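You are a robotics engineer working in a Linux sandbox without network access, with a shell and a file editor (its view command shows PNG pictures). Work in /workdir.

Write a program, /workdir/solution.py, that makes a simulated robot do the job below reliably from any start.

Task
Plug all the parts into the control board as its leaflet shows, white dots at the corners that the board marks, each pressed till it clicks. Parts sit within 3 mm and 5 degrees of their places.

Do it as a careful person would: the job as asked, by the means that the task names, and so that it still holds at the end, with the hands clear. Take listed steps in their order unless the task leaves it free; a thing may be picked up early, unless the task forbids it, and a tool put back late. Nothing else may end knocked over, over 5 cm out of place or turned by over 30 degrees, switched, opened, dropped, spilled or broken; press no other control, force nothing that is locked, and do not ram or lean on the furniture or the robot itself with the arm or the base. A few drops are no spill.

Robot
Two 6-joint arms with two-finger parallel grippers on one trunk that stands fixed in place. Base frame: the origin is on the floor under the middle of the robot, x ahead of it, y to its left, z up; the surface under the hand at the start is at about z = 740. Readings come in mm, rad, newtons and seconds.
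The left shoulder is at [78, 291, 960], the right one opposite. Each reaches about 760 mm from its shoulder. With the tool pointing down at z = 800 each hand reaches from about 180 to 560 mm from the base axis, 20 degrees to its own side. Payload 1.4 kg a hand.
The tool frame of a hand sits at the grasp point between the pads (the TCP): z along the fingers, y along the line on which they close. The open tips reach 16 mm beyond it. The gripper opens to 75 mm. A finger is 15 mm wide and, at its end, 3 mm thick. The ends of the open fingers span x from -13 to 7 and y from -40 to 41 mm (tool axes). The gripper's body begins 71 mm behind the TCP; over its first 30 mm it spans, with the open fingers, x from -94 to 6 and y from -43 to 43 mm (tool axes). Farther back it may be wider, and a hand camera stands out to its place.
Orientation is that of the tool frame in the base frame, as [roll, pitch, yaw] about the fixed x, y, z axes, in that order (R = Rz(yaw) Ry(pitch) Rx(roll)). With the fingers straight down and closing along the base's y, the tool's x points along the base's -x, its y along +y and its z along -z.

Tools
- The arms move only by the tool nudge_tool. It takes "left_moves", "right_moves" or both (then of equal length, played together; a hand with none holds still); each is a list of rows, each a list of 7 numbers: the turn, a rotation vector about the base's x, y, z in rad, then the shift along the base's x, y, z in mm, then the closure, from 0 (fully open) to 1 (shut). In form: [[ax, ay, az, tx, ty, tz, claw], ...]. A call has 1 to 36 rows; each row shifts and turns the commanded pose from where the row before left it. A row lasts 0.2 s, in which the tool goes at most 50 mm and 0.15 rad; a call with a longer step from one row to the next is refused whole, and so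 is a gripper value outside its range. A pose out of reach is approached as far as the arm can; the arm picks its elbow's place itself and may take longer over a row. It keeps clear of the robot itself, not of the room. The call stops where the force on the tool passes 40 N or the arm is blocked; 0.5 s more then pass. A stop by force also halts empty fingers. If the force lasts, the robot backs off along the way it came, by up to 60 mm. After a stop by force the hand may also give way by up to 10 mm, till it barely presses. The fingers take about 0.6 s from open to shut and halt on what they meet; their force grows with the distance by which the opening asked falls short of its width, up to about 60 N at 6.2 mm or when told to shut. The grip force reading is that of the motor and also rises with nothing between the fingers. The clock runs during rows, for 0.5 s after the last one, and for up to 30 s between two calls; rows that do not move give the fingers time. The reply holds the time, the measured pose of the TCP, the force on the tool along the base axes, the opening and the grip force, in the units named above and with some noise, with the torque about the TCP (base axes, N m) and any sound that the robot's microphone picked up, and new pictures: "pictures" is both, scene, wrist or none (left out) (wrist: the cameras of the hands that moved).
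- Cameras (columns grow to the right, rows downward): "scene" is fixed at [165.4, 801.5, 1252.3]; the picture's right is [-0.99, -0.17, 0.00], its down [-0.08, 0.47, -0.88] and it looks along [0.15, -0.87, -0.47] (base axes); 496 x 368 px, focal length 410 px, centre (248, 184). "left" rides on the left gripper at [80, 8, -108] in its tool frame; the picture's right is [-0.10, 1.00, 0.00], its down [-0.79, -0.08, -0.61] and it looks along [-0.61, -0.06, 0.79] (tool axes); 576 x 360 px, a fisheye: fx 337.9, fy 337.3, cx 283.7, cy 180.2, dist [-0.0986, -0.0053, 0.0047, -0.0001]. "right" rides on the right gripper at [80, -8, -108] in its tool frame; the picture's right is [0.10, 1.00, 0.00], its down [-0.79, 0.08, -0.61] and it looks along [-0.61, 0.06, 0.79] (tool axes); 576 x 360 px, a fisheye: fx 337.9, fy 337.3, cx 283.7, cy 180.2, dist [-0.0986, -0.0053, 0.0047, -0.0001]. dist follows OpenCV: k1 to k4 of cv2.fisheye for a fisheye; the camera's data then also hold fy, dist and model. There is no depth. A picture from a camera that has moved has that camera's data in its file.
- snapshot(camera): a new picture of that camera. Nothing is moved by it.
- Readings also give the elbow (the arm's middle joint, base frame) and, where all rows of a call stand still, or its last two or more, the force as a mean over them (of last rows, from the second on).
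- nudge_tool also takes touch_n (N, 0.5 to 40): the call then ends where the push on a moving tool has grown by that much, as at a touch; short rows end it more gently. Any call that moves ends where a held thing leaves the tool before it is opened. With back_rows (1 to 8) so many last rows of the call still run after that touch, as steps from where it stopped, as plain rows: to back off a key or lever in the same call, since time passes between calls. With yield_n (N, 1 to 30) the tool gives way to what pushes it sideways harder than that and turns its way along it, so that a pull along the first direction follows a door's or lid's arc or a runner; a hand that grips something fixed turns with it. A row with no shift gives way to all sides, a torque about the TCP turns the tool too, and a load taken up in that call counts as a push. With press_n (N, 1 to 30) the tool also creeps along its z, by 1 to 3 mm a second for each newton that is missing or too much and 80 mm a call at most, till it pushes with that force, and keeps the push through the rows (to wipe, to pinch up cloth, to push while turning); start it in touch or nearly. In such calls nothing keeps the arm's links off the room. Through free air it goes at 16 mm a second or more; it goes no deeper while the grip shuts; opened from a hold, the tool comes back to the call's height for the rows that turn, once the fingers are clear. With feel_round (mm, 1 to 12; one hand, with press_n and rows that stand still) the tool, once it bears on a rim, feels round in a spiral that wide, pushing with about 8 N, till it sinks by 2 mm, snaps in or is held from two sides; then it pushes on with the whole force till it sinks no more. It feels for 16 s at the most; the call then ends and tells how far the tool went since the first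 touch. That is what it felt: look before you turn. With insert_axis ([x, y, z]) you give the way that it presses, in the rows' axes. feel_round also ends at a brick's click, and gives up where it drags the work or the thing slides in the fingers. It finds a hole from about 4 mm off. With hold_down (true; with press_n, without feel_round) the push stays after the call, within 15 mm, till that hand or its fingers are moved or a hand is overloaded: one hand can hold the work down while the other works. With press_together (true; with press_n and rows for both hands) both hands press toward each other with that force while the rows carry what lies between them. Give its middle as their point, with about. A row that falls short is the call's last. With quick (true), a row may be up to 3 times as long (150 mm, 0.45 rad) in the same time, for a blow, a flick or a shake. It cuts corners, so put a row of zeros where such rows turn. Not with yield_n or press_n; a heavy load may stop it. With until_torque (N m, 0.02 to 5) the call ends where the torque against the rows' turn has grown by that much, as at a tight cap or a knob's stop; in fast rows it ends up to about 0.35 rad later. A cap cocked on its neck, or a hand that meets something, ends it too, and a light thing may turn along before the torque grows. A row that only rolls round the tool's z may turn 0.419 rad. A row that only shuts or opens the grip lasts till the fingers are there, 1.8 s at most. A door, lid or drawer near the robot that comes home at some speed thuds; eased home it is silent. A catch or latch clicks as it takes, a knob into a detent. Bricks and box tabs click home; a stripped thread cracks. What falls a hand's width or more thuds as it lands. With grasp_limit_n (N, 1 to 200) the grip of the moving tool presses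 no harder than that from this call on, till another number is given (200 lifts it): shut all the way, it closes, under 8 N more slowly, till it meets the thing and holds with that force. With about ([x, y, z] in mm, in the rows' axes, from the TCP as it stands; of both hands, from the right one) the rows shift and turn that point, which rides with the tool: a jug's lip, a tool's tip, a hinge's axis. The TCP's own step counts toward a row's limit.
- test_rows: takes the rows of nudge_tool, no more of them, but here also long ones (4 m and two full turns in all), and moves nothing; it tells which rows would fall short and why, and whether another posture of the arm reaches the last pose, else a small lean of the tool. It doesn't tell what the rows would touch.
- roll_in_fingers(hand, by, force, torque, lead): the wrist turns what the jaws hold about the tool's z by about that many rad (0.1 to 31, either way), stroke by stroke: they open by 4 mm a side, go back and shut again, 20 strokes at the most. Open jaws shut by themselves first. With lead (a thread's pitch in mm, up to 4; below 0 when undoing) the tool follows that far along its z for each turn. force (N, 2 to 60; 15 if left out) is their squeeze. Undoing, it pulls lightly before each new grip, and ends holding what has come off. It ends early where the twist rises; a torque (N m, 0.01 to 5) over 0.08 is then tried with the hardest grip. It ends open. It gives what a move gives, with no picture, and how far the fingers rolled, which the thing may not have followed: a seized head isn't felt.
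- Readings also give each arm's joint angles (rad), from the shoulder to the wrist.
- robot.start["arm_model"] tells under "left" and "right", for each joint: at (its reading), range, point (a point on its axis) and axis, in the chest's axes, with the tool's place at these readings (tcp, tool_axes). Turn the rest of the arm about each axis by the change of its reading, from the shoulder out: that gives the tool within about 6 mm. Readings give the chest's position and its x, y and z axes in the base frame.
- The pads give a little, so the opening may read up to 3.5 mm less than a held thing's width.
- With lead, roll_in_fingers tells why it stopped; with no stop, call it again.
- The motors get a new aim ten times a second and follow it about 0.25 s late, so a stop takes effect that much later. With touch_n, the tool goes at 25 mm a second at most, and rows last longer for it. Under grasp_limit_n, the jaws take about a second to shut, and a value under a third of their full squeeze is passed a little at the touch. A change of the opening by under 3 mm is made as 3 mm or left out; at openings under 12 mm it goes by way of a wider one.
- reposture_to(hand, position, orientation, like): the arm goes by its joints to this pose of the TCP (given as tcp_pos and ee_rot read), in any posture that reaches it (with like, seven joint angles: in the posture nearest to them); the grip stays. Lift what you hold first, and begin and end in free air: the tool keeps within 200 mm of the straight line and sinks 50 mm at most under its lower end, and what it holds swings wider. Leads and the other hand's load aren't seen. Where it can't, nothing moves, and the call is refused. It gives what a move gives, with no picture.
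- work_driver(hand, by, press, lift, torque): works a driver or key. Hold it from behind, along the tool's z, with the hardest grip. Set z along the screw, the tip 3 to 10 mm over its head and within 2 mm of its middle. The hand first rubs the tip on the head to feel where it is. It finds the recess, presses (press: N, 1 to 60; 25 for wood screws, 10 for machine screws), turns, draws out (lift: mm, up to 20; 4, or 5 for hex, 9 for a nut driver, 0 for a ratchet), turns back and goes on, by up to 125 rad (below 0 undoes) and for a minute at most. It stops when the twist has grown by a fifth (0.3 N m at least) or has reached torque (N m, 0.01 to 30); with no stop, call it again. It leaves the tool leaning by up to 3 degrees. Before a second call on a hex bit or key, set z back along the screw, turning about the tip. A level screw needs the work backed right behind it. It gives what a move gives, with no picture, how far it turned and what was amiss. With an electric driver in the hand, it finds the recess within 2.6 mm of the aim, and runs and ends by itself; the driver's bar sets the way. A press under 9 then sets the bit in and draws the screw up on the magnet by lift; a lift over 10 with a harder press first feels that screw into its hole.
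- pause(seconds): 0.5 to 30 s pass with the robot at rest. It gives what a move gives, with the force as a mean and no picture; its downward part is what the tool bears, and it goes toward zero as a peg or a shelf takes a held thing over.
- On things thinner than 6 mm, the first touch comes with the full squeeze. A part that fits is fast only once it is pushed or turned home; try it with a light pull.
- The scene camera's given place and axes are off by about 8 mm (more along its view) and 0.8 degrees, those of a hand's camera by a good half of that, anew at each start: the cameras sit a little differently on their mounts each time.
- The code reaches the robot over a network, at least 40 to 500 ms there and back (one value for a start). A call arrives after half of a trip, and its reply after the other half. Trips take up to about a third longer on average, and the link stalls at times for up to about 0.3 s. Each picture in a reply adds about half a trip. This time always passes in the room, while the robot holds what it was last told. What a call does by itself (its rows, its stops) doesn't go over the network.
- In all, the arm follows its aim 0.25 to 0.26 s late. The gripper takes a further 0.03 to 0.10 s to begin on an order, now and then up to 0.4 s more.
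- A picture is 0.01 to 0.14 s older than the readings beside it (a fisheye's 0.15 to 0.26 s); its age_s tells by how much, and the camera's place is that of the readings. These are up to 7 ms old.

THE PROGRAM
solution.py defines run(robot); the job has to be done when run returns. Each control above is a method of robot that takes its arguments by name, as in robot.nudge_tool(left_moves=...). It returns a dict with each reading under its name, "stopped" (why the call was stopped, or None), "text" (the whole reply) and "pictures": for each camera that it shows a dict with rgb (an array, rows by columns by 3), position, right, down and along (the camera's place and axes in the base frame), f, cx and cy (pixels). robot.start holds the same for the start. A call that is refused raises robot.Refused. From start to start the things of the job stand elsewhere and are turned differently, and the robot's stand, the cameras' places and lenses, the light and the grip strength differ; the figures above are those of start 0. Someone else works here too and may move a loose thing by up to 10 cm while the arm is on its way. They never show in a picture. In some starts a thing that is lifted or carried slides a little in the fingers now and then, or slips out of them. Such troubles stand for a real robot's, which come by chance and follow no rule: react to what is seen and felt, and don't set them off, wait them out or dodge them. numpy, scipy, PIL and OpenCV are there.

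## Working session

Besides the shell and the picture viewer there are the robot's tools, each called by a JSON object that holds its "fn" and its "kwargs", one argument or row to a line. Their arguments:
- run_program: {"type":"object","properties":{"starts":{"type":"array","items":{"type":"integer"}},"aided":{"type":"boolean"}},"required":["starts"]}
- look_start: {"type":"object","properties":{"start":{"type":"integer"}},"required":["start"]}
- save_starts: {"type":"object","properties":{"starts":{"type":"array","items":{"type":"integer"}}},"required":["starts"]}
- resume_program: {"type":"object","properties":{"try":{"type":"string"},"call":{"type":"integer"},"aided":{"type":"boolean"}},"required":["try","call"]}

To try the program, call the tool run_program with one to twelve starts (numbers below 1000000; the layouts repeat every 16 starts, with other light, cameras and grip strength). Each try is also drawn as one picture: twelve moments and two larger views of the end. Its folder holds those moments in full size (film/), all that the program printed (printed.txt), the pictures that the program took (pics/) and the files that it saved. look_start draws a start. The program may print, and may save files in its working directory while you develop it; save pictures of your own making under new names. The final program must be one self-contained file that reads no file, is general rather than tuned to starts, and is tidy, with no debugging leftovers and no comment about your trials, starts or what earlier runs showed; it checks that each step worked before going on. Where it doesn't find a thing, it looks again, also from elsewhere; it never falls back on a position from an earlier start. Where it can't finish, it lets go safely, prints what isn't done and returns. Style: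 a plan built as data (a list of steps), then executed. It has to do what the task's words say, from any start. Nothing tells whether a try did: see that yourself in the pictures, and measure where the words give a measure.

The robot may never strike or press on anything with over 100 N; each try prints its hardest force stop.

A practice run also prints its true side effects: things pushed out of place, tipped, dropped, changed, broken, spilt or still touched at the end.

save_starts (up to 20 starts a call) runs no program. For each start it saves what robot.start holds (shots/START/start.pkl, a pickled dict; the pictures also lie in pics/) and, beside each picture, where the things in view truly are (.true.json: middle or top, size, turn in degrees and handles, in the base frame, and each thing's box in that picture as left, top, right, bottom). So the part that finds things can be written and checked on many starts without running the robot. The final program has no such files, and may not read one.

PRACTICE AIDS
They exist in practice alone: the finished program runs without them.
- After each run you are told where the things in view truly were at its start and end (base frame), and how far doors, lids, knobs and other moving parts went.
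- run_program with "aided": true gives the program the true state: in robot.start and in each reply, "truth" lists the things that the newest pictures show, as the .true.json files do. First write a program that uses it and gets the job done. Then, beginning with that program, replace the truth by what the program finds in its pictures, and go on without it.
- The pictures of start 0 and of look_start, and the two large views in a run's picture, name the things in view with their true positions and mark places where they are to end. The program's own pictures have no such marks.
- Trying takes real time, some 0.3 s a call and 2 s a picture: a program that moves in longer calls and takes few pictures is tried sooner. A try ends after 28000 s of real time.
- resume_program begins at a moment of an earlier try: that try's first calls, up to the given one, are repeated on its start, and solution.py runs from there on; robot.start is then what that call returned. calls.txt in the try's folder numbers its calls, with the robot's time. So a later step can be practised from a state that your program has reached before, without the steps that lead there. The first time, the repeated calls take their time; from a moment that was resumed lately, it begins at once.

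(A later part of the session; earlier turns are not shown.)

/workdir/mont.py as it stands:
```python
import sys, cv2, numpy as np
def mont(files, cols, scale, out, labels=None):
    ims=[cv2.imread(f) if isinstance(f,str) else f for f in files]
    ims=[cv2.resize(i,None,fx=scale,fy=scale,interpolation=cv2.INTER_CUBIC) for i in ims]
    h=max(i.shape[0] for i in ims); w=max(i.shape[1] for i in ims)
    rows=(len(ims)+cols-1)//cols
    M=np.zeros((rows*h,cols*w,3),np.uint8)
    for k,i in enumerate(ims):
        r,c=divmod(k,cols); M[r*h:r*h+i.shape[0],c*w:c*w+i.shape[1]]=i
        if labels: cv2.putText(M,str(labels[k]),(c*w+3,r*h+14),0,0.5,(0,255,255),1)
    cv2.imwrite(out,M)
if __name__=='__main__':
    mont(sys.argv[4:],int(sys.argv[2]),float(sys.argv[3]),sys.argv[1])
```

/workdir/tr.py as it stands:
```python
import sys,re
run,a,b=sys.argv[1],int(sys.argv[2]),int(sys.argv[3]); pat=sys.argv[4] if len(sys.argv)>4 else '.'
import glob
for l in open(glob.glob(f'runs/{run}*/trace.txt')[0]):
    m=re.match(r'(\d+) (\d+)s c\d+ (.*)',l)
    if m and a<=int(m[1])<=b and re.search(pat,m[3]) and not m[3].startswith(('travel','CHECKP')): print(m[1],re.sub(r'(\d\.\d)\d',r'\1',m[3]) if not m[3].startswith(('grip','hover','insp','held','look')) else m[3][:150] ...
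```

{"fn": "run_program", "kwargs": {
  "starts": [42,43,38,35,39],
  "aided": true
}}

```text
start 42: the program ran to its end; ended at 312 s after 66 calls; force stops 0; side effects: none; picture: runs/031_start42/film.png
truly, at the start (base frame, mm): processor module middle [377.0, 139.0, 755.0], turned 119.0 degrees; regulator module middle [694.0, 4.0, 757.0], turned 104.0 degrees; receiver module middle [691.0, -67.0, 758.0], turned 57.0 degrees; motor driver middle [679.0, 49.0, 756.0], turned -114.0 degrees; motor driver middle [423.0, 46.0, 756.0], turned 10.0 degrees; plug-in relay middle [445.0, 131.0, 756.0], turned -176.0 degrees; plug-in relay middle [436.0, -74.0, 756.0], turned -51.0 degrees; green blade fuse middle [375.0, 46.0, 749.0], turned -171.0 degrees; orange blade fuse middle [436.0, -121.0, 752.0], turned -148.0 degrees; red blade fuse middle [509.0, -222.0, 752.0], turned 77.0 degrees; two-way terminal block middle [703.0, -340.0, 755.0], turned 110.0 degrees; two-way terminal block middle [409.0, -196.0, 755.0], turned 52.0 degrees; three-way terminal block middle [398.0, -328.0, 755.0], turned 93.0 degrees; four-way terminal block middle [619.0, -280.0, 755.0], turned 116.0 degrees; speed knob middle [387.0, -145.0, 756.0], turned 155.0 degrees; flux jar middle [445.0, 315.0, 765.0], turned -90.0 degrees
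truly, at the end (base frame, mm): processor module middle [377.0, 139.0, 755.0], turned 118.0 degrees; regulator module middle [441.0, -13.0, 757.0], turned 135.0 degrees; receiver module middle [661.0, -83.0, 758.0], turned 60.0 degrees; motor driver middle [636.0, 67.0, 756.0], turned -135.0 degrees; motor driver middle [423.0, 46.0, 756.0], turned 10.0 degrees; plug-in relay middle [445.0, 131.0, 756.0], turned -176.0 degrees; plug-in relay middle [436.0, -74.0, 756.0], turned -50.0 degrees; green blade fuse middle [374.0, 46.0, 749.0], turned -171.0 degrees; orange blade fuse middle [436.0, -121.0, 752.0], turned -148.0 degrees; red blade fuse middle [509.0, -222.0, 752.0], turned 77.0 degrees; two-way terminal block middle [650.0, -349.0, 755.0], turned 113.0 degrees; two-way terminal block middle [409.0, -196.0, 755.0], turned 52.0 degrees; three-way terminal block middle [398.0, -328.0, 755.0], turned 94.0 degrees; four-way terminal block middle [619.0, -280.0, 755.0], turned 116.0 degrees; speed knob middle [387.0, -145.0, 756.0], turned 155.0 degrees; flux jar middle [445.0, 315.0, 765.0], turned -90.0 degrees
All parts have clicked home.
cpu 84 MB 441

start 43: the program ran to its end; ended at 150 s after 27 calls; force stops 0; side effects: none; picture: runs/031_start43/film.png
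truly, at the start (base frame, mm): processor module middle [593.0, 310.0, 758.0], turned 165.0 degrees; regulator module middle [314.0, 59.0, 748.0], turned -47.0 degrees; receiver module middle [627.0, 99.0, 758.0], turned -87.0 degrees; motor driver middle [654.0, 268.0, 756.0], turned -97.0 degrees; motor driver middle [412.0, 341.0, 751.0], turned -178.0 degrees; plug-in relay middle [518.0, 303.0, 756.0], turned -63.0 degrees; plug-in relay middle [377.0, -24.0, 756.0], turned 66.0 degrees; green blade fuse middle [623.0, -119.0, 752.0], turned -39.0 degrees; orange blade fuse middle [445.0, -143.0, 752.0], turned -90.0 degrees; red blade fuse middle [345.0, -198.0, 752.0], turned 88.0 degrees; two-way terminal block middle [385.0, 136.0, 755.0], turned -34.0 degrees; two-way terminal block middle [369.0, -96.0, 755.0], turned -18.0 degrees; three-way terminal block middle [688.0, -246.0, 751.0], turned 68.0 degrees; four-way terminal block middle [382.0, -184.0, 755.0], turned -88.0 degrees; speed knob middle [324.0, 271.0, 752.0], turned -177.0 degrees; control board middle [515.0, 30.0, 768.0], turned -90.0 degrees
truly, at the end (base frame, mm): processor module middle [593.0, 310.0, 758.0], turned 165.0 degrees; regulator module middle [314.0, 59.0, 748.0], turned -47.0 degrees; receiver module middle [627.0, 99.0, 758.0], turned -87.0 degrees; motor driver middle [654.0, 268.0, 756.0], turned -97.0 degrees; motor driver middle [412.0, 341.0, 751.0], turned -178.0 degrees; plug-in relay middle [518.0, 303.0, 756.0], turned -63.0 degrees; plug-in relay middle [377.0, -24.0, 756.0], turned 66.0 degrees; green blade fuse middle [623.0, -119.0, 752.0], turned -39.0 degrees; orange blade fuse middle [445.0, -143.0, 752.0], turned -90.0 degrees; red blade fuse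 middle [345.0, -198.0, 752.0], turned 88.0 degrees; two-way terminal block middle [385.0, 136.0, 755.0], turned -34.0 degrees; two-way terminal block middle [369.0, -96.0, 755.0], turned -18.0 degrees; three-way terminal block middle [701.0, -252.0, 751.0], turned 72.0 degrees; four-way terminal block middle [382.0, -184.0, 755.0], turned -88.0 degrees; speed knob middle [324.0, 270.0, 752.0], turned -177.0 degrees; flux jar middle [395.0, 415.0, 765.0], turned -90.0 degrees
All parts have clicked home.
cpu 52 MB 437

start 38: the program ran to its end; ended at 390 s after 90 calls; force stops 0; side effects: none; picture: runs/031_start38/film.png
truly, at the start (base frame, mm): processor module middle [396.0, -20.0, 758.0], turned 96.0 degrees; regulator module middle [324.0, 256.0, 753.0], turned -66.0 degrees; receiver module middle [347.0, -7.0, 758.0], turned 124.0 degrees; motor driver middle [327.0, 120.0, 753.0], turned -172.0 degrees; motor driver middle [406.0, 185.0, 756.0], turned -158.0 degrees; plug-in relay middle [363.0, 60.0, 756.0], turned 175.0 degrees; plug-in relay middle [349.0, 188.0, 756.0], turned -145.0 degrees; green blade fuse middle [570.0, -310.0, 752.0], turned -147.0 degrees; orange blade fuse middle [320.0, -263.0, 748.0], turned 172.0 degrees; red blade fuse middle [644.0, -42.0, 752.0], turned 50.0 degrees; two-way terminal block middle [656.0, 54.0, 755.0], turned 72.0 degrees; two-way terminal block middle [501.0, -258.0, 755.0], turned -122.0 degrees; three-way terminal block middle [691.0, -266.0, 751.0], turned 142.0 degrees; four-way terminal block middle [386.0, -245.0, 755.0], turned 158.0 degrees; speed knob middle [582.0, 114.0, 756.0], turned -75.0 degrees; dusting brush middle [390.0, 465.0, 783.0], turned -90.0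 degrees
truly, at the end (base frame, mm): processor module middle [396.0, -20.0, 758.0], turned 96.0 degrees; regulator module middle [324.0, 256.0, 753.0], turned -67.0 degrees; receiver module middle [347.0, -7.0, 758.0], turned 124.0 degrees; motor driver middle [326.0, 121.0, 753.0], turned -169.0 degrees; motor driver middle [406.0, 185.0, 756.0], turned -158.0 degrees; plug-in relay middle [363.0, 60.0, 756.0], turned 175.0 degrees; plug-in relay middle [349.0, 188.0, 756.0], turned -145.0 degrees; green blade fuse middle [570.0, -310.0, 752.0], turned -147.0 degrees; orange blade fuse middle [320.0, -263.0, 748.0], turned 172.0 degrees; red blade fuse middle [397.0, -141.0, 752.0], turned 45.0 degrees; two-way terminal block middle [366.0, -49.0, 755.0], turned -44.0 degrees; two-way terminal block middle [501.0, -258.0, 755.0], turned -122.0 degrees; three-way terminal block middle [381.0, -88.0, 759.0], turned -135.0 degrees; four-way terminal block middle [386.0, -245.0, 755.0], turned 158.0 degrees; speed knob middle [582.0, 114.0, 756.0], turned -75.0 degrees; flux jar middle [395.0, 365.0, 765.0], turned -90.0 degrees
All parts have clicked home.
cpu 108 MB 440

start 35: the program ran to its end; ended at 193 s after 39 calls; force stops 0; side effects: none; picture: runs/031_start35/film.png
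truly, at the start (base frame, mm): processor module middle [631.0, -54.0, 758.0], turned -20.0 degrees; regulator module middle [392.0, -37.0, 757.0], turned 165.0 degrees; receiver module middle [657.0, -8.0, 758.0], turned -45.0 degrees; motor driver middle [323.0, 111.0, 751.0], turned -80.0 degrees; motor driver middle [593.0, -263.0, 756.0], turned 142.0 degrees; plug-in relay middle [664.0, 94.0, 756.0], turned -159.0 degrees; plug-in relay middle [353.0, -115.0, 756.0], turned -25.0 degrees; green blade fuse middle [658.0, -105.0, 752.0], turned 109.0 degrees; orange blade fuse middle [387.0, -324.0, 752.0], turned -136.0 degrees; red blade fuse middle [480.0, -339.0, 752.0], turned 52.0 degrees; two-way terminal block middle [607.0, -300.0, 755.0], turned 97.0 degrees; two-way terminal block middle [359.0, -254.0, 755.0], turned 1.0 degrees; three-way terminal block middle [344.0, -402.0, 755.0], turned -68.0 degrees; four-way terminal block middle [646.0, -266.0, 755.0], turned -83.0 degrees; speed knob middle [528.0, 27.0, 756.0], turned 119.0 degrees; dusting brush middle [390.0, 365.0, 783.0], turned -90.0 degrees
truly, at the end (base frame, mm): processor module middle [631.0, -54.0, 758.0], turned -20.0 degrees; regulator module middle [392.0, -37.0, 757.0], turned 165.0 degrees; receiver module middle [657.0, -8.0, 758.0], turned -45.0 degrees; motor driver middle [323.0, 111.0, 751.0], turned -80.0 degrees; motor driver middle [593.0, -263.0, 756.0], turned 142.0 degrees; plug-in relay middle [653.0, 146.0, 756.0], turned -160.0 degrees; plug-in relay middle [353.0, -115.0, 756.0], turned -25.0 degrees; orange blade fuse middle [387.0, -324.0, 752.0], turned -136.0 degrees; red blade fuse middle [480.0, -339.0, 752.0], turned 52.0 degrees; two-way terminal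 block middle [607.0, -300.0, 755.0], turned 97.0 degrees; two-way terminal block middle [359.0, -254.0, 755.0], turned 1.0 degrees; three-way terminal block middle [344.0, -402.0, 755.0], turned -68.0 degrees; four-way terminal block middle [646.0, -266.0, 755.0], turned -83.0 degrees; speed knob middle [528.0, 27.0, 756.0], turned 119.0 degrees; dusting brush middle [390.0, 365.0, 783.0], turned -90.0 degrees; flux jar middle [395.0, 265.0, 765.0], turned -90.0 degrees
All parts have clicked home.
cpu 65 MB 440

start 39: the program ran to its end; ended at 161 s after 32 calls; force stops 0; side effects: none; picture: runs/031_start39/film.png
truly, at the start (base frame, mm): processor module middle [380.0, 286.0, 758.0], turned -47.0 degrees; regulator module middle [663.0, 347.0, 749.0], turned 174.0 degrees; receiver module middle [659.0, 175.0, 758.0], turned 39.0 degrees; motor driver middle [654.0, 234.0, 756.0], turned -103.0 degrees; motor driver middle [386.0, 74.0, 756.0], turned -41.0 degrees; plug-in relay middle [453.0, 239.0, 756.0], turned 6.0 degrees; plug-in relay middle [533.0, 176.0, 756.0], turned -170.0 degrees; green blade fuse middle [649.0, 61.0, 752.0], turned -115.0 degrees; orange blade fuse middle [399.0, -54.0, 752.0], turned 63.0 degrees; red blade fuse middle [384.0, 145.0, 752.0], turned 94.0 degrees; two-way terminal block middle [628.0, -265.0, 755.0], turned -146.0 degrees; two-way terminal block middle [368.0, -259.0, 755.0], turned -44.0 degrees; three-way terminal block middle [476.0, -178.0, 755.0], turned 20.0 degrees; four-way terminal block middle [358.0, -108.0, 755.0], turned -78.0 degrees; speed knob middle [459.0, 281.0, 756.0], turned -173.0 degrees; folded club t-shirt middle [480.0, -418.0, 771.0], turned -89.0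 degrees
truly, at the end (base frame, mm): processor module middle [380.0, 286.0, 758.0], turned -47.0 degrees; regulator module middle [663.0, 347.0, 749.0], turned 174.0 degrees; receiver module middle [659.0, 175.0, 758.0], turned 39.0 degrees; motor driver middle [654.0, 234.0, 756.0], turned -103.0 degrees; motor driver middle [386.0, 74.0, 756.0], turned -41.0 degrees; plug-in relay middle [453.0, 239.0, 756.0], turned 6.0 degrees; plug-in relay middle [533.0, 176.0, 756.0], turned -170.0 degrees; green blade fuse middle [387.0, 13.0, 752.0], turned -60.0 degrees; orange blade fuse middle [399.0, -54.0, 752.0], turned 63.0 degrees; red blade fuse middle [384.0, 145.0, 752.0], turned 94.0 degrees; two-way terminal block middle [628.0, -265.0, 755.0], turned -146.0 degrees; three-way terminal block middle [476.0, -178.0, 755.0], turned 20.0 degrees; four-way terminal block middle [358.0, -108.0, 755.0], turned -78.0 degrees; speed knob middle [459.0, 281.0, 756.0], turned -173.0 degrees; flux jar middle [395.0, 415.0, 765.0], turned -90.0 degrees; dusting brush middle [390.0, 515.0, 783.0], turned -90.0 degrees
All parts have clicked home.
cpu 53 MB 436
```

```bash
cd /workdir; for s in 42 43 38 35 39; do echo == $s; python3 tr.py 031_start$s 0 999 'RAKE|raked|PLAN|TROUB|SEARCH|STOP|CRASH|CLIP' | cut -c1-150; grep -A20 CRASH runs/031*$s/trace.txt; done
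```

```text
== 42
21 SEARCH green terminal 1
25 RAKE receiver right [127.0 4.1 10.1] [-30.6 -25.7 0.0] -3.0 [20.2 73.2 51.9 11.5 13.9 -102.8] [142.6 17.2 14.0]
29 raked [2.0 4.3 3.2] [4.2 1.9 0.9]
32 RAKE driver left [112.5 120.2 8.5] [-46.9 17.1 0.0] -3.3 [-18.8 76.4 55.0 -1.1 0.5 -89.7] [129.6 112.5 10.0]
36 raked [0.8 -0.0 3.5] [3.5 -1.4 -0.9]
39 RAKE regulator right [130.5 75.3 9.5] [-29.5 -5.2 0.0] -1.3 [24.6 81.5 38.0 12.0 -10.3 100.9] [146.8 78.6 13.0]
44 raked [4.4 -2.0 5.5] [4.1 1.2 0.9]
46 RAKE regulator right [106.5 63.4 9.5] [-15.3 -42.2 0.0] -1.0 [27.7 72.9 52.4 10.6 8.6 -97.6] [112.4 79.9 13.0]
50 raked [3.9 3.6 5.6] [3.4 2.6 -0.2]
52 PLAN regulator right False 10.7 y 40.0 40.0 0 [9.5 0.0 18.4] [93.1 25.0 9.5]
54 TROUBLE the fingers did not get round the part
56 PLAN regulator right False 11.9 y 40.0 40.0 0 [9.5 0.0 18.4] [93.1 25.1 9.5]
== 43
21 RAKE orange terminal right [175.9 -276.3 2.0] [-60.0 0.0 4.5] -5.9 [10.1 70.0 58.3 12.0 -7.1 -78.6] [198.1 -276.7 -0.0]
25 raked [1.4 -2.4 -1.7] [3.4 -0.1 -1.2]
== 38
23 RAKE orange terminal right [176.9 -244.9 2.1] [-51.9 -30.0 5.0] -4.7 [6.2 65.5 76.9 -11.2 6.1 -98.0] [196.5 -233.1 -0.5]
27 raked [1.7 2.0 -0.7] [2.7 1.1 -0.8]
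31 RAKE orange terminal right [170.6 -249.3 4.1] [-56.3 -20.5 2.9] -5.2 [7.8 71.2 52.6 22.5 -2.7 -89.7] [190.7 -241.5 1.5]
35 raked [0.6 4.4 -3.1] [3.7 0.9 -0.2]
39 PLAN orange terminal right False 12.1 y 39.9 -25.0 0 [21.4 0.0 16.5] [174.0 -244.1 -1.0]
54 PLAN green terminal left False 11.6 y 40.0 40.0 0 [14.8 0.0 5.1] [140.7 74.3 7.5]
69 RAKE red fuse right [128.4 -21.4 4.4] [-30.6 -25.7 0.0] -3.3 [25.7 69.5 58.2 14.3 8.0 -102.9] [146.7 -7.5 4.5]
73 raked [4.1 2.8 2.2] [3.5 2.7 0.5]
75 RAKE red fuse right [101.7 -43.7 4.4] [-6.0 -34.4 0.0] -0.2 [15.3 70.7 55.0 21.2 21.4 60.0] [106.4 -23.0 4.5]
79 raked [1.3 4.4 3.5] [4.9 2.2 0.3]
81 PLAN red fuse right False 13.5 y 40.0 40.0 8 [13.8 0.0 11.2] [95.3 -73.2 4.4]
== 35
21 PLAN green fuse right False 8.5 y 40.0 40.0 0 [14.0 0.0 9.1] [141.4 15.1 4.4]
33 RAKE relay left [148.5 214.4 7.8] [-10.4 59.0 0.0] -1.4 [-18.3 70.2 52.0 23.6 -20.2 84.0] [152.4 191.5 7.8]
37 raked [4.3 -9.5 3.4] [4.0 -1.7 0.4]
== 39
21 PLAN green fuse left False 8.8 y 40.0 40.0 0 [14.3 0.0 25.1] [133.1 31.9 4.4]
```

```bash
cd /workdir; wc -l src/*.py; cat dev.py; ls runs | tail -20
```

```text
    66 src/a_head.py
    37 src/b_shapes.py
   111 src/c_model.py
   109 src/d_render.py
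   165 src/e_compare.py
   397 src/e_find.py
    65 src/f_kin.py
   382 src/g_hand.py
   333 src/h_plan.py
   252 src/i_work.py
   324 src/j_move.py
    46 src/k_run.py
     4 src/z_dev.py
  2291 total
import glob,pickle,sys,time,warnings
import mont
def load(skip=()):
    src=''.join(open(f).read() for f in sorted(glob.glob('/workdir/src/*.py')) if f.split('/')[-1][0] not in skip)
    open('/workdir/built.py','w').write(src)
load()
from built import *
np.set_printoptions(precision=2,suppress=True,linewidth=170)
def views(run):
    return [e for e in pickle.load(open(f'/workdir/runs/{run}/log.pkl','rb')) if e['r']['pictures']]
def campose(p):
    u,_,v=np.linalg.svd(np.array([p['right'],p['down'],p['along']]).T); return pose(u@v,p['position'])
def toolpose(r,side): return pose(Rotation.from_euler('xyz',r[side+'_ee_rot']).as_matrix(),r[side+'_tcp_pos'])
def overlay(lens,rgb,camera,bodies,window=(0,0,576,360),k=2):
    d=draw(lens,camera,bodies,window,2); im=cv2.resize(rgb[window[1]:window[3],window[0]:window[2]],None,fx=2,fy=2,interpolation=cv2.INTER_CUBIC)[...,::-1].copy()
    f=d.face; e=(f!=np.roll(f,1,0))|(f!=np.roll(f,1,1)); e&=(np.indices(f.shape).sum(0)%2==0); im[e]=(255,0,255)
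    return im
023_start28
023_start29
023_start30
023_start31
024_start16
025_start16
026_start16
027_start19
027_start22
027_start25
027_start26
027_start27
028_start26
029_start26
030_start26
031_start35
031_start38
031_start39
031_start42
031_start43
```

```bash
cd /workdir; cat src/h_plan.py
```

```text
# ---------------------------------------------------------------- what the hand must keep clear of

CLUTTER = Shape([("void", (-183, 102), (327, 560), (TABLE, 24)), cylinder("void", -120, 385, 52, 0, 42),
                 cylinder("void", -20, 390, 28, 0, 68), cylinder("void", -20, 490, 48, 0, 120),
                 cylinder("void", -125, 485, 28, 0, 78), ("void", (-160, 95), (-560, -338), (TABLE, 35)),
                 ("void", (150, 330), (-560, -318), (TABLE, 60)), ("void", (175, 330), (335, 560), (TABLE, 50))])
TRUNK = Shape([("void", (-200, 164), (-470, 470), (0, 856)), cylinder("void", 60, 300, 110, 0, 1000),
               cylinder("void", 60, -300, 110, 0, 1000)])


def leaflet(loose):
    """Steps that enclose the leaning leaflet wherever it stands; it is behind every loose part."""
    solids = []
    for y in range(-260, 330, 30):
        foot = max([175] + [x + 28 for x, beside, _ in loose if abs(beside - y - 15) < 65])
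        solids += [("void", (foot + z / 2, 400), (y, y + 30), (0, z + 20)) for z in range(0, 260, 20)]
    return Shape(solids)


def hand_points():
    """Rows of x, y, z in the tool frame, the shares of the shut and open gap to add to y, and 1 if far from the tips."""
    rows = []
    for z in (*np.arange(FINGER_TIP, -14, -3.5), *np.arange(-18, -60, -6)):
        edge, pad, back = (np.interp(-z, -FINGER_SECTIONS[:, 0], column) for column in FINGER_SECTIONS.T[1:])
        for x, sign in itertools.product(np.linspace(FINGER_FRONT, edge, 4 if z == FINGER_TIP else 2), (0.5, -0.5)):
            rows += [(x, 2 * sign * back, z, 0, sign, z < -37), (x, sign, z, sign, 0, z < -37)]
    body = [(x, y, z) for x in (-94, 7) for y in range(-44, 45, 11) for z in (-62, -85)]
    camera = [(x, y, z) for y in (-18, 0, 18)
              for x, z in ((76, -107), (90, -96), (105, -112), (102, -124), (81, -140), (50, -115), (20, -120))]
    wrist = [(86 * np.cos(angle) - 44, 86 * np.sin(angle), -155) for angle in np.arange(-150, 151, 30) * DEG + np.pi]
    return np.array(rows + [(*point, 0, 0, 1) for point in body + camera + wrist], np.float32)


HAND = hand_points()
FAR = HAND[:, 5] > 0


def hand_at(tools, shut, opened):
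    """The hand's points for a stack of tool poses and gaps, as x, y and z arrays."""
    tools = np.asarray(tools, np.float32)
    spread = np.float32(np.multiply.outer(shut, HAND[:, 3]) + np.multiply.outer(opened, HAND[:, 4]))
    return np.moveaxis(tools[:, :3, :3] @ HAND[:, :3].T + tools[:, :3, 3:] + tools[:, :3, 1:2] * spread[..., None, :], 1, 0)


def height_risk(tight, wide):
    """The cost of the hand's points being so high over the tight and the wide height maps."""
    terms = ((tight[:, ~FAR], (0.4, 2.5), 1.0, np.inf), (wide[:, ~FAR], (-3, 1.5), 1.0, 1.0),
             (tight[:, FAR], (2, 10), 1.5, np.inf), (wide[:, FAR], (-5, 6), 1.0, 1.0))
    return sum(np.interp(heights.min(1), span, (cost, 0), left=beyond) for heights, span, cost, beyond in terms)


class Terrain:
    """Height maps in tenths of a mm, grown sideways by a tight and a wide margin, for the tips and for the rest."""

    MARGINS, LOW, SIZE = (1.5, 4, 5, 12), np.array([-520, -620]), (940, 1240)

    def __init__(self, bodies):
        self.maps = np.full((len(self.MARGINS), *self.SIZE), TABLE * 10, np.int16)
        solids = [points for shape, frame in bodies for points in carry(frame, shape.lattice)]
        for points in sorted(solids, key=lambda points: points[:, 2].max()):
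            outline = cv2.convexHull(np.int32((points[:, :2] - self.LOW)[:, ::-1] * 16).copy())
            for heights, margin in zip(self.maps, self.MARGINS):
                cv2.fillConvexPoly(heights, outline, int(points[:, 2].max() * 10), shift=4)
                cv2.polylines(heights, [outline], True, int(points[:, 2].max() * 10), int(2 * margin) - 1, shift=4)

    def height(self, level, x, y):
        row, column = (np.clip(k - (low - 0.5), 0, size - 1).astype(np.int32)
                       for k, low, size in zip((x, y), np.float32(self.LOW), self.SIZE))
        return self.maps.ravel()[(level * self.SIZE[0] + row) * self.SIZE[1] + column] * np.float32(0.1)

    def risk(self, tools, shut, opened):
        x, y, z = hand_at(tools, shut, opened)
        return height_risk(z - self.height(2 * FAR, x, y), z - self.height(2 * FAR + 1, x, y))

    def headroom(self, tools, gap, load):
        """For each pose, the least height over the widest map of the hand and of the points that it holds."""
        x, y, z = np.concatenate([hand_at(tools, gap, gap),
                                  np.moveaxis(tools[:, :3, :3] @ load.T + tools[:, :3, 3:], 1, 0)], -1)
        return (z - self.height(3, x, y)).min(1)

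    def free_spots(self, radius, count):
        """Level places on the mat with so much room round them, spread out and chiefly near the robot."""
        busy = np.uint8(np.abs(self.maps[0]) > 5)
        room = cv2.distanceTransform(1 - busy, cv2.DIST_L2, 3)[::5, ::5]
        places = np.argwhere(room > radius) * 5 + self.LOW
        merit = np.minimum(room[room > radius], radius + 25) - 0.05 * np.abs(places - (-120, 0)) @ (2, 1)
        merit[(np.abs(places - (-10, 0)) > (145, 275)).any(1)] = -np.inf
        spots = []
        while len(spots) < count and len(merit) and merit.max() > -np.inf:
            spots.append(places[merit.argmax()])
            merit[np.linalg.norm(places - spots[-1], axis=1) < 45] = -np.inf
        return spots


# ---------------------------------------------------------------- ways to hold a part

Grasps = namedtuple("Grasps", "tool width opening cost lever")
FINGER_SLOPE = np.array([-29.1, 22.7]) / np.hypot(29.1, 22.7)


def grasps_across(kind, axis):
    """For each direction of the fingers, all sound grasps that close along one axis of the part."""
    across = np.delete(np.eye(3), axis, 0)
    cells = np.stack(np.meshgrid(*[np.arange(low + 0.5, high) for low, high in
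                                   zip(across @ kind.low, across @ kind.high)]), -1).reshape(-1, 2) @ across
    inside = np.delete((cells[:, None] >= kind.shape.low) & (cells[:, None] <= kind.shape.high), axis, 2).all(2)
    cells, inside = cells[inside.any(1)], inside[inside.any(1)]
    faces = [np.where(inside, ends[:, axis], -99).max(1).astype(np.float32)
             for ends in (kind.shape.high, -kind.shape.low)]
    offsets = np.stack(np.meshgrid(np.arange(-9, 13.6, 1.5), np.arange(-15, 9.1, 1.5)), -1).reshape(-1, 2)
    for sign, angle in itertools.product((1, -1), np.arange(0, 360, 5) * DEG):
        closing, along = sign * np.eye(3)[axis], np.array([np.cos(angle), np.sin(angle)]) @ across
        axes = np.stack([np.cross(closing, along), closing, along], 1)
        origins = kind.middle + (offsets - (0, 4)) @ axes[:, ::2].T
        x, z = (np.float32(cells @ axes[:, k] - (origins @ axes[:, k])[:, None]) for k in (0, 2))
        outside = np.maximum(np.maximum(x - FINGER_FRONT, z - FINGER_TIP),
                             (x + 5.3) * np.float32(FINGER_SLOPE[0]) + (z - FINGER_TIP) * np.float32(FINGER_SLOPE[1]))
        ends = [np.where(outside < 2.2, face, -99).max(1) for face in faces]
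        contact = (outside < -0.3) & (faces[0] > ends[0][:, None] - 1.1) & (faces[1] > ends[1][:, None] - 1.1)
        area = contact.sum(1)
        sound = area > 24
        if not sound.any():
            continue
        centres = contact[sound] @ cells / area[sound, None]
        tools = np.tile(pose(axes), (sound.sum(), 1, 1))
        tools[:, :3, 3] = origins[sound]
        tools[:, axis, 3] = centres[:, axis] = (ends[0] - ends[1])[sound] / 2
        opening = 2 * np.maximum(kind.high[axis] - tools[:, axis, 3], tools[:, axis, 3] - kind.low[axis]) + 9
        cost = 45 / area[sound] + 0.04 * np.linalg.norm(centres - kind.middle, axis=1) + 0.6 * (axis == 2)
        yield Grasps(tools, (ends[0] + ends[1])[sound], opening, cost, np.linalg.norm(centres[:, :2], axis=1))


@functools.cache
def grasps_for(kind):
    """Of each direction, the grasps that are best while the tips stay over one or two floors of the part."""
    floors = [(rest[2, :3], (kind.corners @ rest[2, :3]).min() + step) for rest in RESTS.values() for step in (0, RIM + 0.5)]
    chosen = []
    for axis in range(3):
        for grasps in grasps_across(kind, axis):
            tips = grasps.tool[:, :3, :3] @ np.array([(FINGER_FRONT, 0, FINGER_TIP), (-5.3, 0, FINGER_TIP)]).T
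            tips += grasps.tool[:, :3, 3:]
            risks = [np.interp((up @ tips).min(1) - level, (0.4, 2.5), (1, 0), left=np.inf) for up, level in floors
                     if up @ grasps.tool[0, :3, 2] < -0.5]
            totals = [grasps.cost + a + b for a, b in itertools.combinations_with_replacement(risks, 2)]
            best = sorted({total.argmin() for total in totals if total.min() < np.inf})
            chosen.append([column[best] for column in grasps])
    return Grasps(*map(np.concatenate, zip(*chosen)))


# ---------------------------------------------------------------- planning the way of one part

Transfer = namedtuple("Transfer", "hand grasp skew target final cost pick_cost")
HOVER = 35.0
REGRASP = 3.0
AWKWARD = 2.0
FIRM = 23
SKEWS = (0, 8, -8, 16, -16, 24, -24, 32, -32, 40, -40)


def joint_cost(hand, tools):
    joints = hand.calibration.true_joints(tools) - hand.calibration.state[Calibration.OFFSET]
    return (np.interp(slack(joints), (0.05, 0.2), (1, 0), left=np.inf)
            + np.interp(joints[..., 2], (0.45, STRETCHED, 0.9), (4, 0.8, 0)))


def command_cost(hand, tools, gaps, points, force):
    """The cost of the commands that press with the force at these poses, by how near to being refused they come."""
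    joints = hand.calibration.true_joints(tools)
    joints += (deflection(hand.side, joints, points, force) if force else 0) - hand.calibration.state[Calibration.OFFSET]
    x, _, z = hand_at(chain(hand.side, joints)[-1], gaps, gaps)
    room = np.maximum(x - TRUNK.high[0, 0], z - TRUNK.high[0, 2] - 15)[:, HAND[:, 2] > -150].min(1)
    return np.interp(room, (3, 13), (1, 0), left=np.inf) + np.where(slack(joints) > 0.03, 0, np.inf)


class Route:
    """Finds the cheapest chain of grasps and stops on the mat that takes a part to its socket."""

    def __init__(self, kind, hands, terrain):
        self.kind, self.hands, self.terrain, self.grasps = kind, hands, terrain, grasps_for(kind)

    def reach(self, frames):
        """Rough costs of holding a part at poses with a common up side: a row each, by hand and grasp."""
        grasps, costs = self.grasps, np.full((len(frames), len(self.hands), len(self.grasps.cost)), np.inf, np.float32)
        tools = frames[0] @ grasps.tool
        steep = np.flatnonzero((tools[:, 2, 2] < -0.5) & (np.abs(tools[:, 2, 1]) < 0.65))
        if len(frames) > 1:
            heights = hand_at(tools[steep], grasps.width[steep], grasps.opening[steep])[2]
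            risks = height_risk(heights, heights)
            steep, risks = steep[risks < np.inf], risks[risks < np.inf]
        for k, hand in enumerate(self.hands):
            for first in range(0, len(frames), 12):
                costs[first:first + 12, k, steep] = (joint_cost(hand, frames[first:first + 12, None] @ grasps.tool[steep])
                                                     + (risks if len(frames) > 1 else 0))
        return costs.reshape(len(frames), -1)

    def holds(self, frame, opening, force=0):
        """Exact costs of holding a part at one pose and pressing it down with the force, by hand and grasp."""
        costs = self.reach(frame[None]).reshape(len(self.hands), -1)
        usable = np.flatnonzero(costs.min(0) < np.inf)
        tools = frame @ self.grasps.tool[usable]
        costs[:, usable] += self.terrain.risk(tools, self.grasps.width[usable], opening[usable])
        for row, hand in zip(costs, self.hands):
            usable = np.flatnonzero(row < np.inf)
            tools, plugs = frame @ self.grasps.tool[usable], np.linalg.inv(self.grasps.tool[usable])[:, :3, 3]
            row[usable] += (0.3 * joint_cost(hand, shift(z=HOVER) @ tools)
                            + command_cost(hand, tools, opening[usable], plugs, force))
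        return costs.ravel()

    def stops(self, faces):
        """Poses in which the part can be put down on the mat, what each costs, and their rough costs of holding."""
        kind, poses, costs, table = self.kind, [], [], []
        spots = self.terrain.free_spots(np.linalg.norm(kind.high - kind.low) / 2 + 3, 12)
        for face in faces if spots else ():
            frames = np.array([kind.resting(spin("z", yaw) @ RESTS[face], *spot, 0)
                               for spot in spots for yaw in range(0, 360, 15)])
            base = carry(frames[0], kind.points)
            base = base[base[:, 2] < 1.2]
            stance = min(cv2.minAreaRect(np.float32(base[:, :2]))[1]) + 2.6
            poses += list(frames)
            costs += [REGRASP + 4 * np.clip(kind.centre(frames[0])[2] / stance - 1, 0, 2) ** 2] * len(frames)
            table.append(self.reach(frames))
        return poses, np.float32(costs), np.concatenate(table) if table else np.zeros((0, 0), np.float32)

    def picks(self, frame):
        """By hand and grasp: the cost of picking the part up, the turn that the fingers give it, and their opening.

        They turn it only where no grasp as it lies is an easy one.
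        """
        costs, openings = [], []
        for skew in SKEWS:
            turned = skewed(self.kind, frame, skew)
            tools = turned @ self.grasps.tool
            across = ((carry(frame, self.kind.corners) - tools[:, None, :3, 3]) @ tools[:, :3, 1:2])[..., 0]
            openings.append(np.maximum(2 * np.abs(across).max(1) + 7, self.grasps.opening))
            costs.append(self.holds(turned, openings[-1]) + (1.5 + abs(skew) / 10) * (skew != 0))
            if np.min(costs) < 1.5:
                break
        best, each = np.argmin(costs, 0), np.arange(len(costs[0]))
        return np.min(costs, 0), np.array(SKEWS)[best], np.tile(openings, len(self.hands))[best, each]

    def first_transfer(self, picks, goals, flops, direct):
        """The first transfer of the best chain from one of the picks to one of the goals, or None.

        Grasps like those of the transfers that flopped cost more. Unless it may be direct, the chain has a stop.
        """
        grasps, count = self.grasps, len(self.grasps.cost)
        own = np.float32([grasps.cost + sum(1.2 * (flop.hand is hand) * (grasps.tool[:, :3, 2] @ flop.grasp.tool[:3, 2] > 0.96)
                                            * (grasps.tool[:, :3, 1] @ flop.grasp.tool[:3, 1] > 0.9) for flop in flops)
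                          for hand in self.hands]).ravel()
        start, skews, openings = picks
        pressing = 0.12 * grasps.lever + 1.2 * (1 + grasps.tool[:, 2, 2]) + grasps.cost
        endings = np.array([self.holds(goal, grasps.width + 4, FIRM) for goal in goals]) + np.tile(pressing, len(self.hands))
        finish = np.float32(endings.min(0) + own)
        best = (start + finish).argmin()
        total, target = start[best] + finish[best] if direct else np.inf, None
        for faces in (("upright", "back"), ("upright", "back", "front", "left", "right")):
            if total > (finish.min() + start.min() + REGRASP + 0.5 if len(faces) == 2 else 22):
                total, best, target = min((total, best, target), self.with_stops(start, finish, own, faces),
                                          key=lambda option: option[0])
        if total == np.inf:
            return None
        grasp = Grasps(*(column[best % count] for column in grasps))._replace(opening=openings[best])
        return Transfer(self.hands[best // count], grasp, skews[best],
                        goals[endings[:, best].argmin()] if target is None else target, target is None, total, start[best])

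    def with_stops(self, start, finish, own, faces):
        """Cost, first grasp and first stop of the best chain with up to three stops."""
        poses, costs, table = self.stops(faces)
        used = np.flatnonzero(table.min(0, initial=np.inf) < np.inf)
        table, exact = table[:, used], set()
        while len(used):
            chains, holding = [], finish[used]
            for _ in range(3):
                onward = table + holding
                regrasps = onward.argmin(1)
                placing = table + (onward.min(1) + costs)[:, None]
                chains.append((regrasps, placing.argmin(0), placing.min(0) + own[used]))
                holding = chains[-1][2]
            totals = start[used] + [chain[2] for chain in chains]
            depth, first = np.unravel_index(totals.argmin(), totals.shape)
            if totals.min() == np.inf:
                break
            stops, grasp = [], first
            for regrasps, places, _ in chains[depth::-1]:
                stops.append(places[grasp])
                grasp = regrasps[stops[-1]]
            if exact.issuperset(stops):
                return totals.min(), used[first], poses[stops[0]]
            for stop in {near for stop in stops for near in range(stop // 6 * 6, stop // 6 * 6 + 6)} - exact:
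                table[stop] = self.holds(poses[stop], self.grasps.opening)[used]
                exact.add(stop)
        return np.inf, 0, None


# ---------------------------------------------------------------- raking in a part that lies too far out

Stroke = namedtuple("Stroke", "hand tool way cost")
RAKE = np.array([-2, 0, FINGER_TIP])
RAKINGS = np.array(list(itertools.product(range(-30, 31, 15), range(20, 56, 5), (-90, -60, 0, 60, 90))))
RAKING_POSES = np.array([attitude(yaw, pitch) @ spin("z", roll) @ shift(*-RAKE) for yaw, pitch, roll in RAKINGS])


def distance_out(hand, places):
    return np.linalg.norm((places - hand.calibration.shoulder())[..., :2], axis=-1)


def strokes(hands, terrain, points):
    """Strokes of the shut fingers that draw a thing with these surface points nearer, by its far upper edge."""
    lengths, centre, shut = np.arange(5, 61, 5), points.mean(0), np.zeros(len(RAKINGS))
    for bearing in range(-100, 101, 10):
        outward = spin("z", bearing)[:3, 0]
        x, y, _ = np.moveaxis(points - lengths[:, None, None] * outward, -1, 0)
        gains = np.subtract(*(np.min([distance_out(hand, places) for hand in hands], 0)
                              for places in (centre, centre - lengths[:, None] * outward)))
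        free = np.logical_and.accumulate((terrain.height(0, x, y) < 1).all(1)) & (gains > 12)
        if not free.any():
            continue
        merits = np.where(free, gains / 10 - 3 * (np.abs(terrain.height(3, x, y)) > 1).mean(1), -np.inf)
        way = -lengths[merits.argmax()] * outward
        depth, height = (points - centre) @ outward, points[:, 2]
        edge = (depth + 1.5 * height).argmax()
        place = centre + (depth[edge] + 8) * outward
        place[2] = max(height[edge] - 6, ground_height(*place[:2]) + 4.5)
        tools = shift(*place) @ spin("z", bearing) @ RAKING_POSES
        ends = [shift(*way * share + (0, 0, share * max(4.5 - place[2], 0))) @ tools for share in (0, 0.5, 1)]
        risks = np.max([terrain.risk(end, shut, shut) for end in ends], 0)
        for hand in hands:
            costs = (2 * risks + joint_cost(hand, ends[0]) + joint_cost(hand, ends[2]) - merits.max()
                     + np.abs(RAKINGS[:, 0]) / 30 + 0.5 * (1 - np.abs(RAKINGS[:, 2]) / 90))
            if costs.min() < np.inf:
                yield Stroke(hand, tools[costs.argmin()], ends[2][0, :3, 3] - ends[0][0, :3, 3], costs.min())
```

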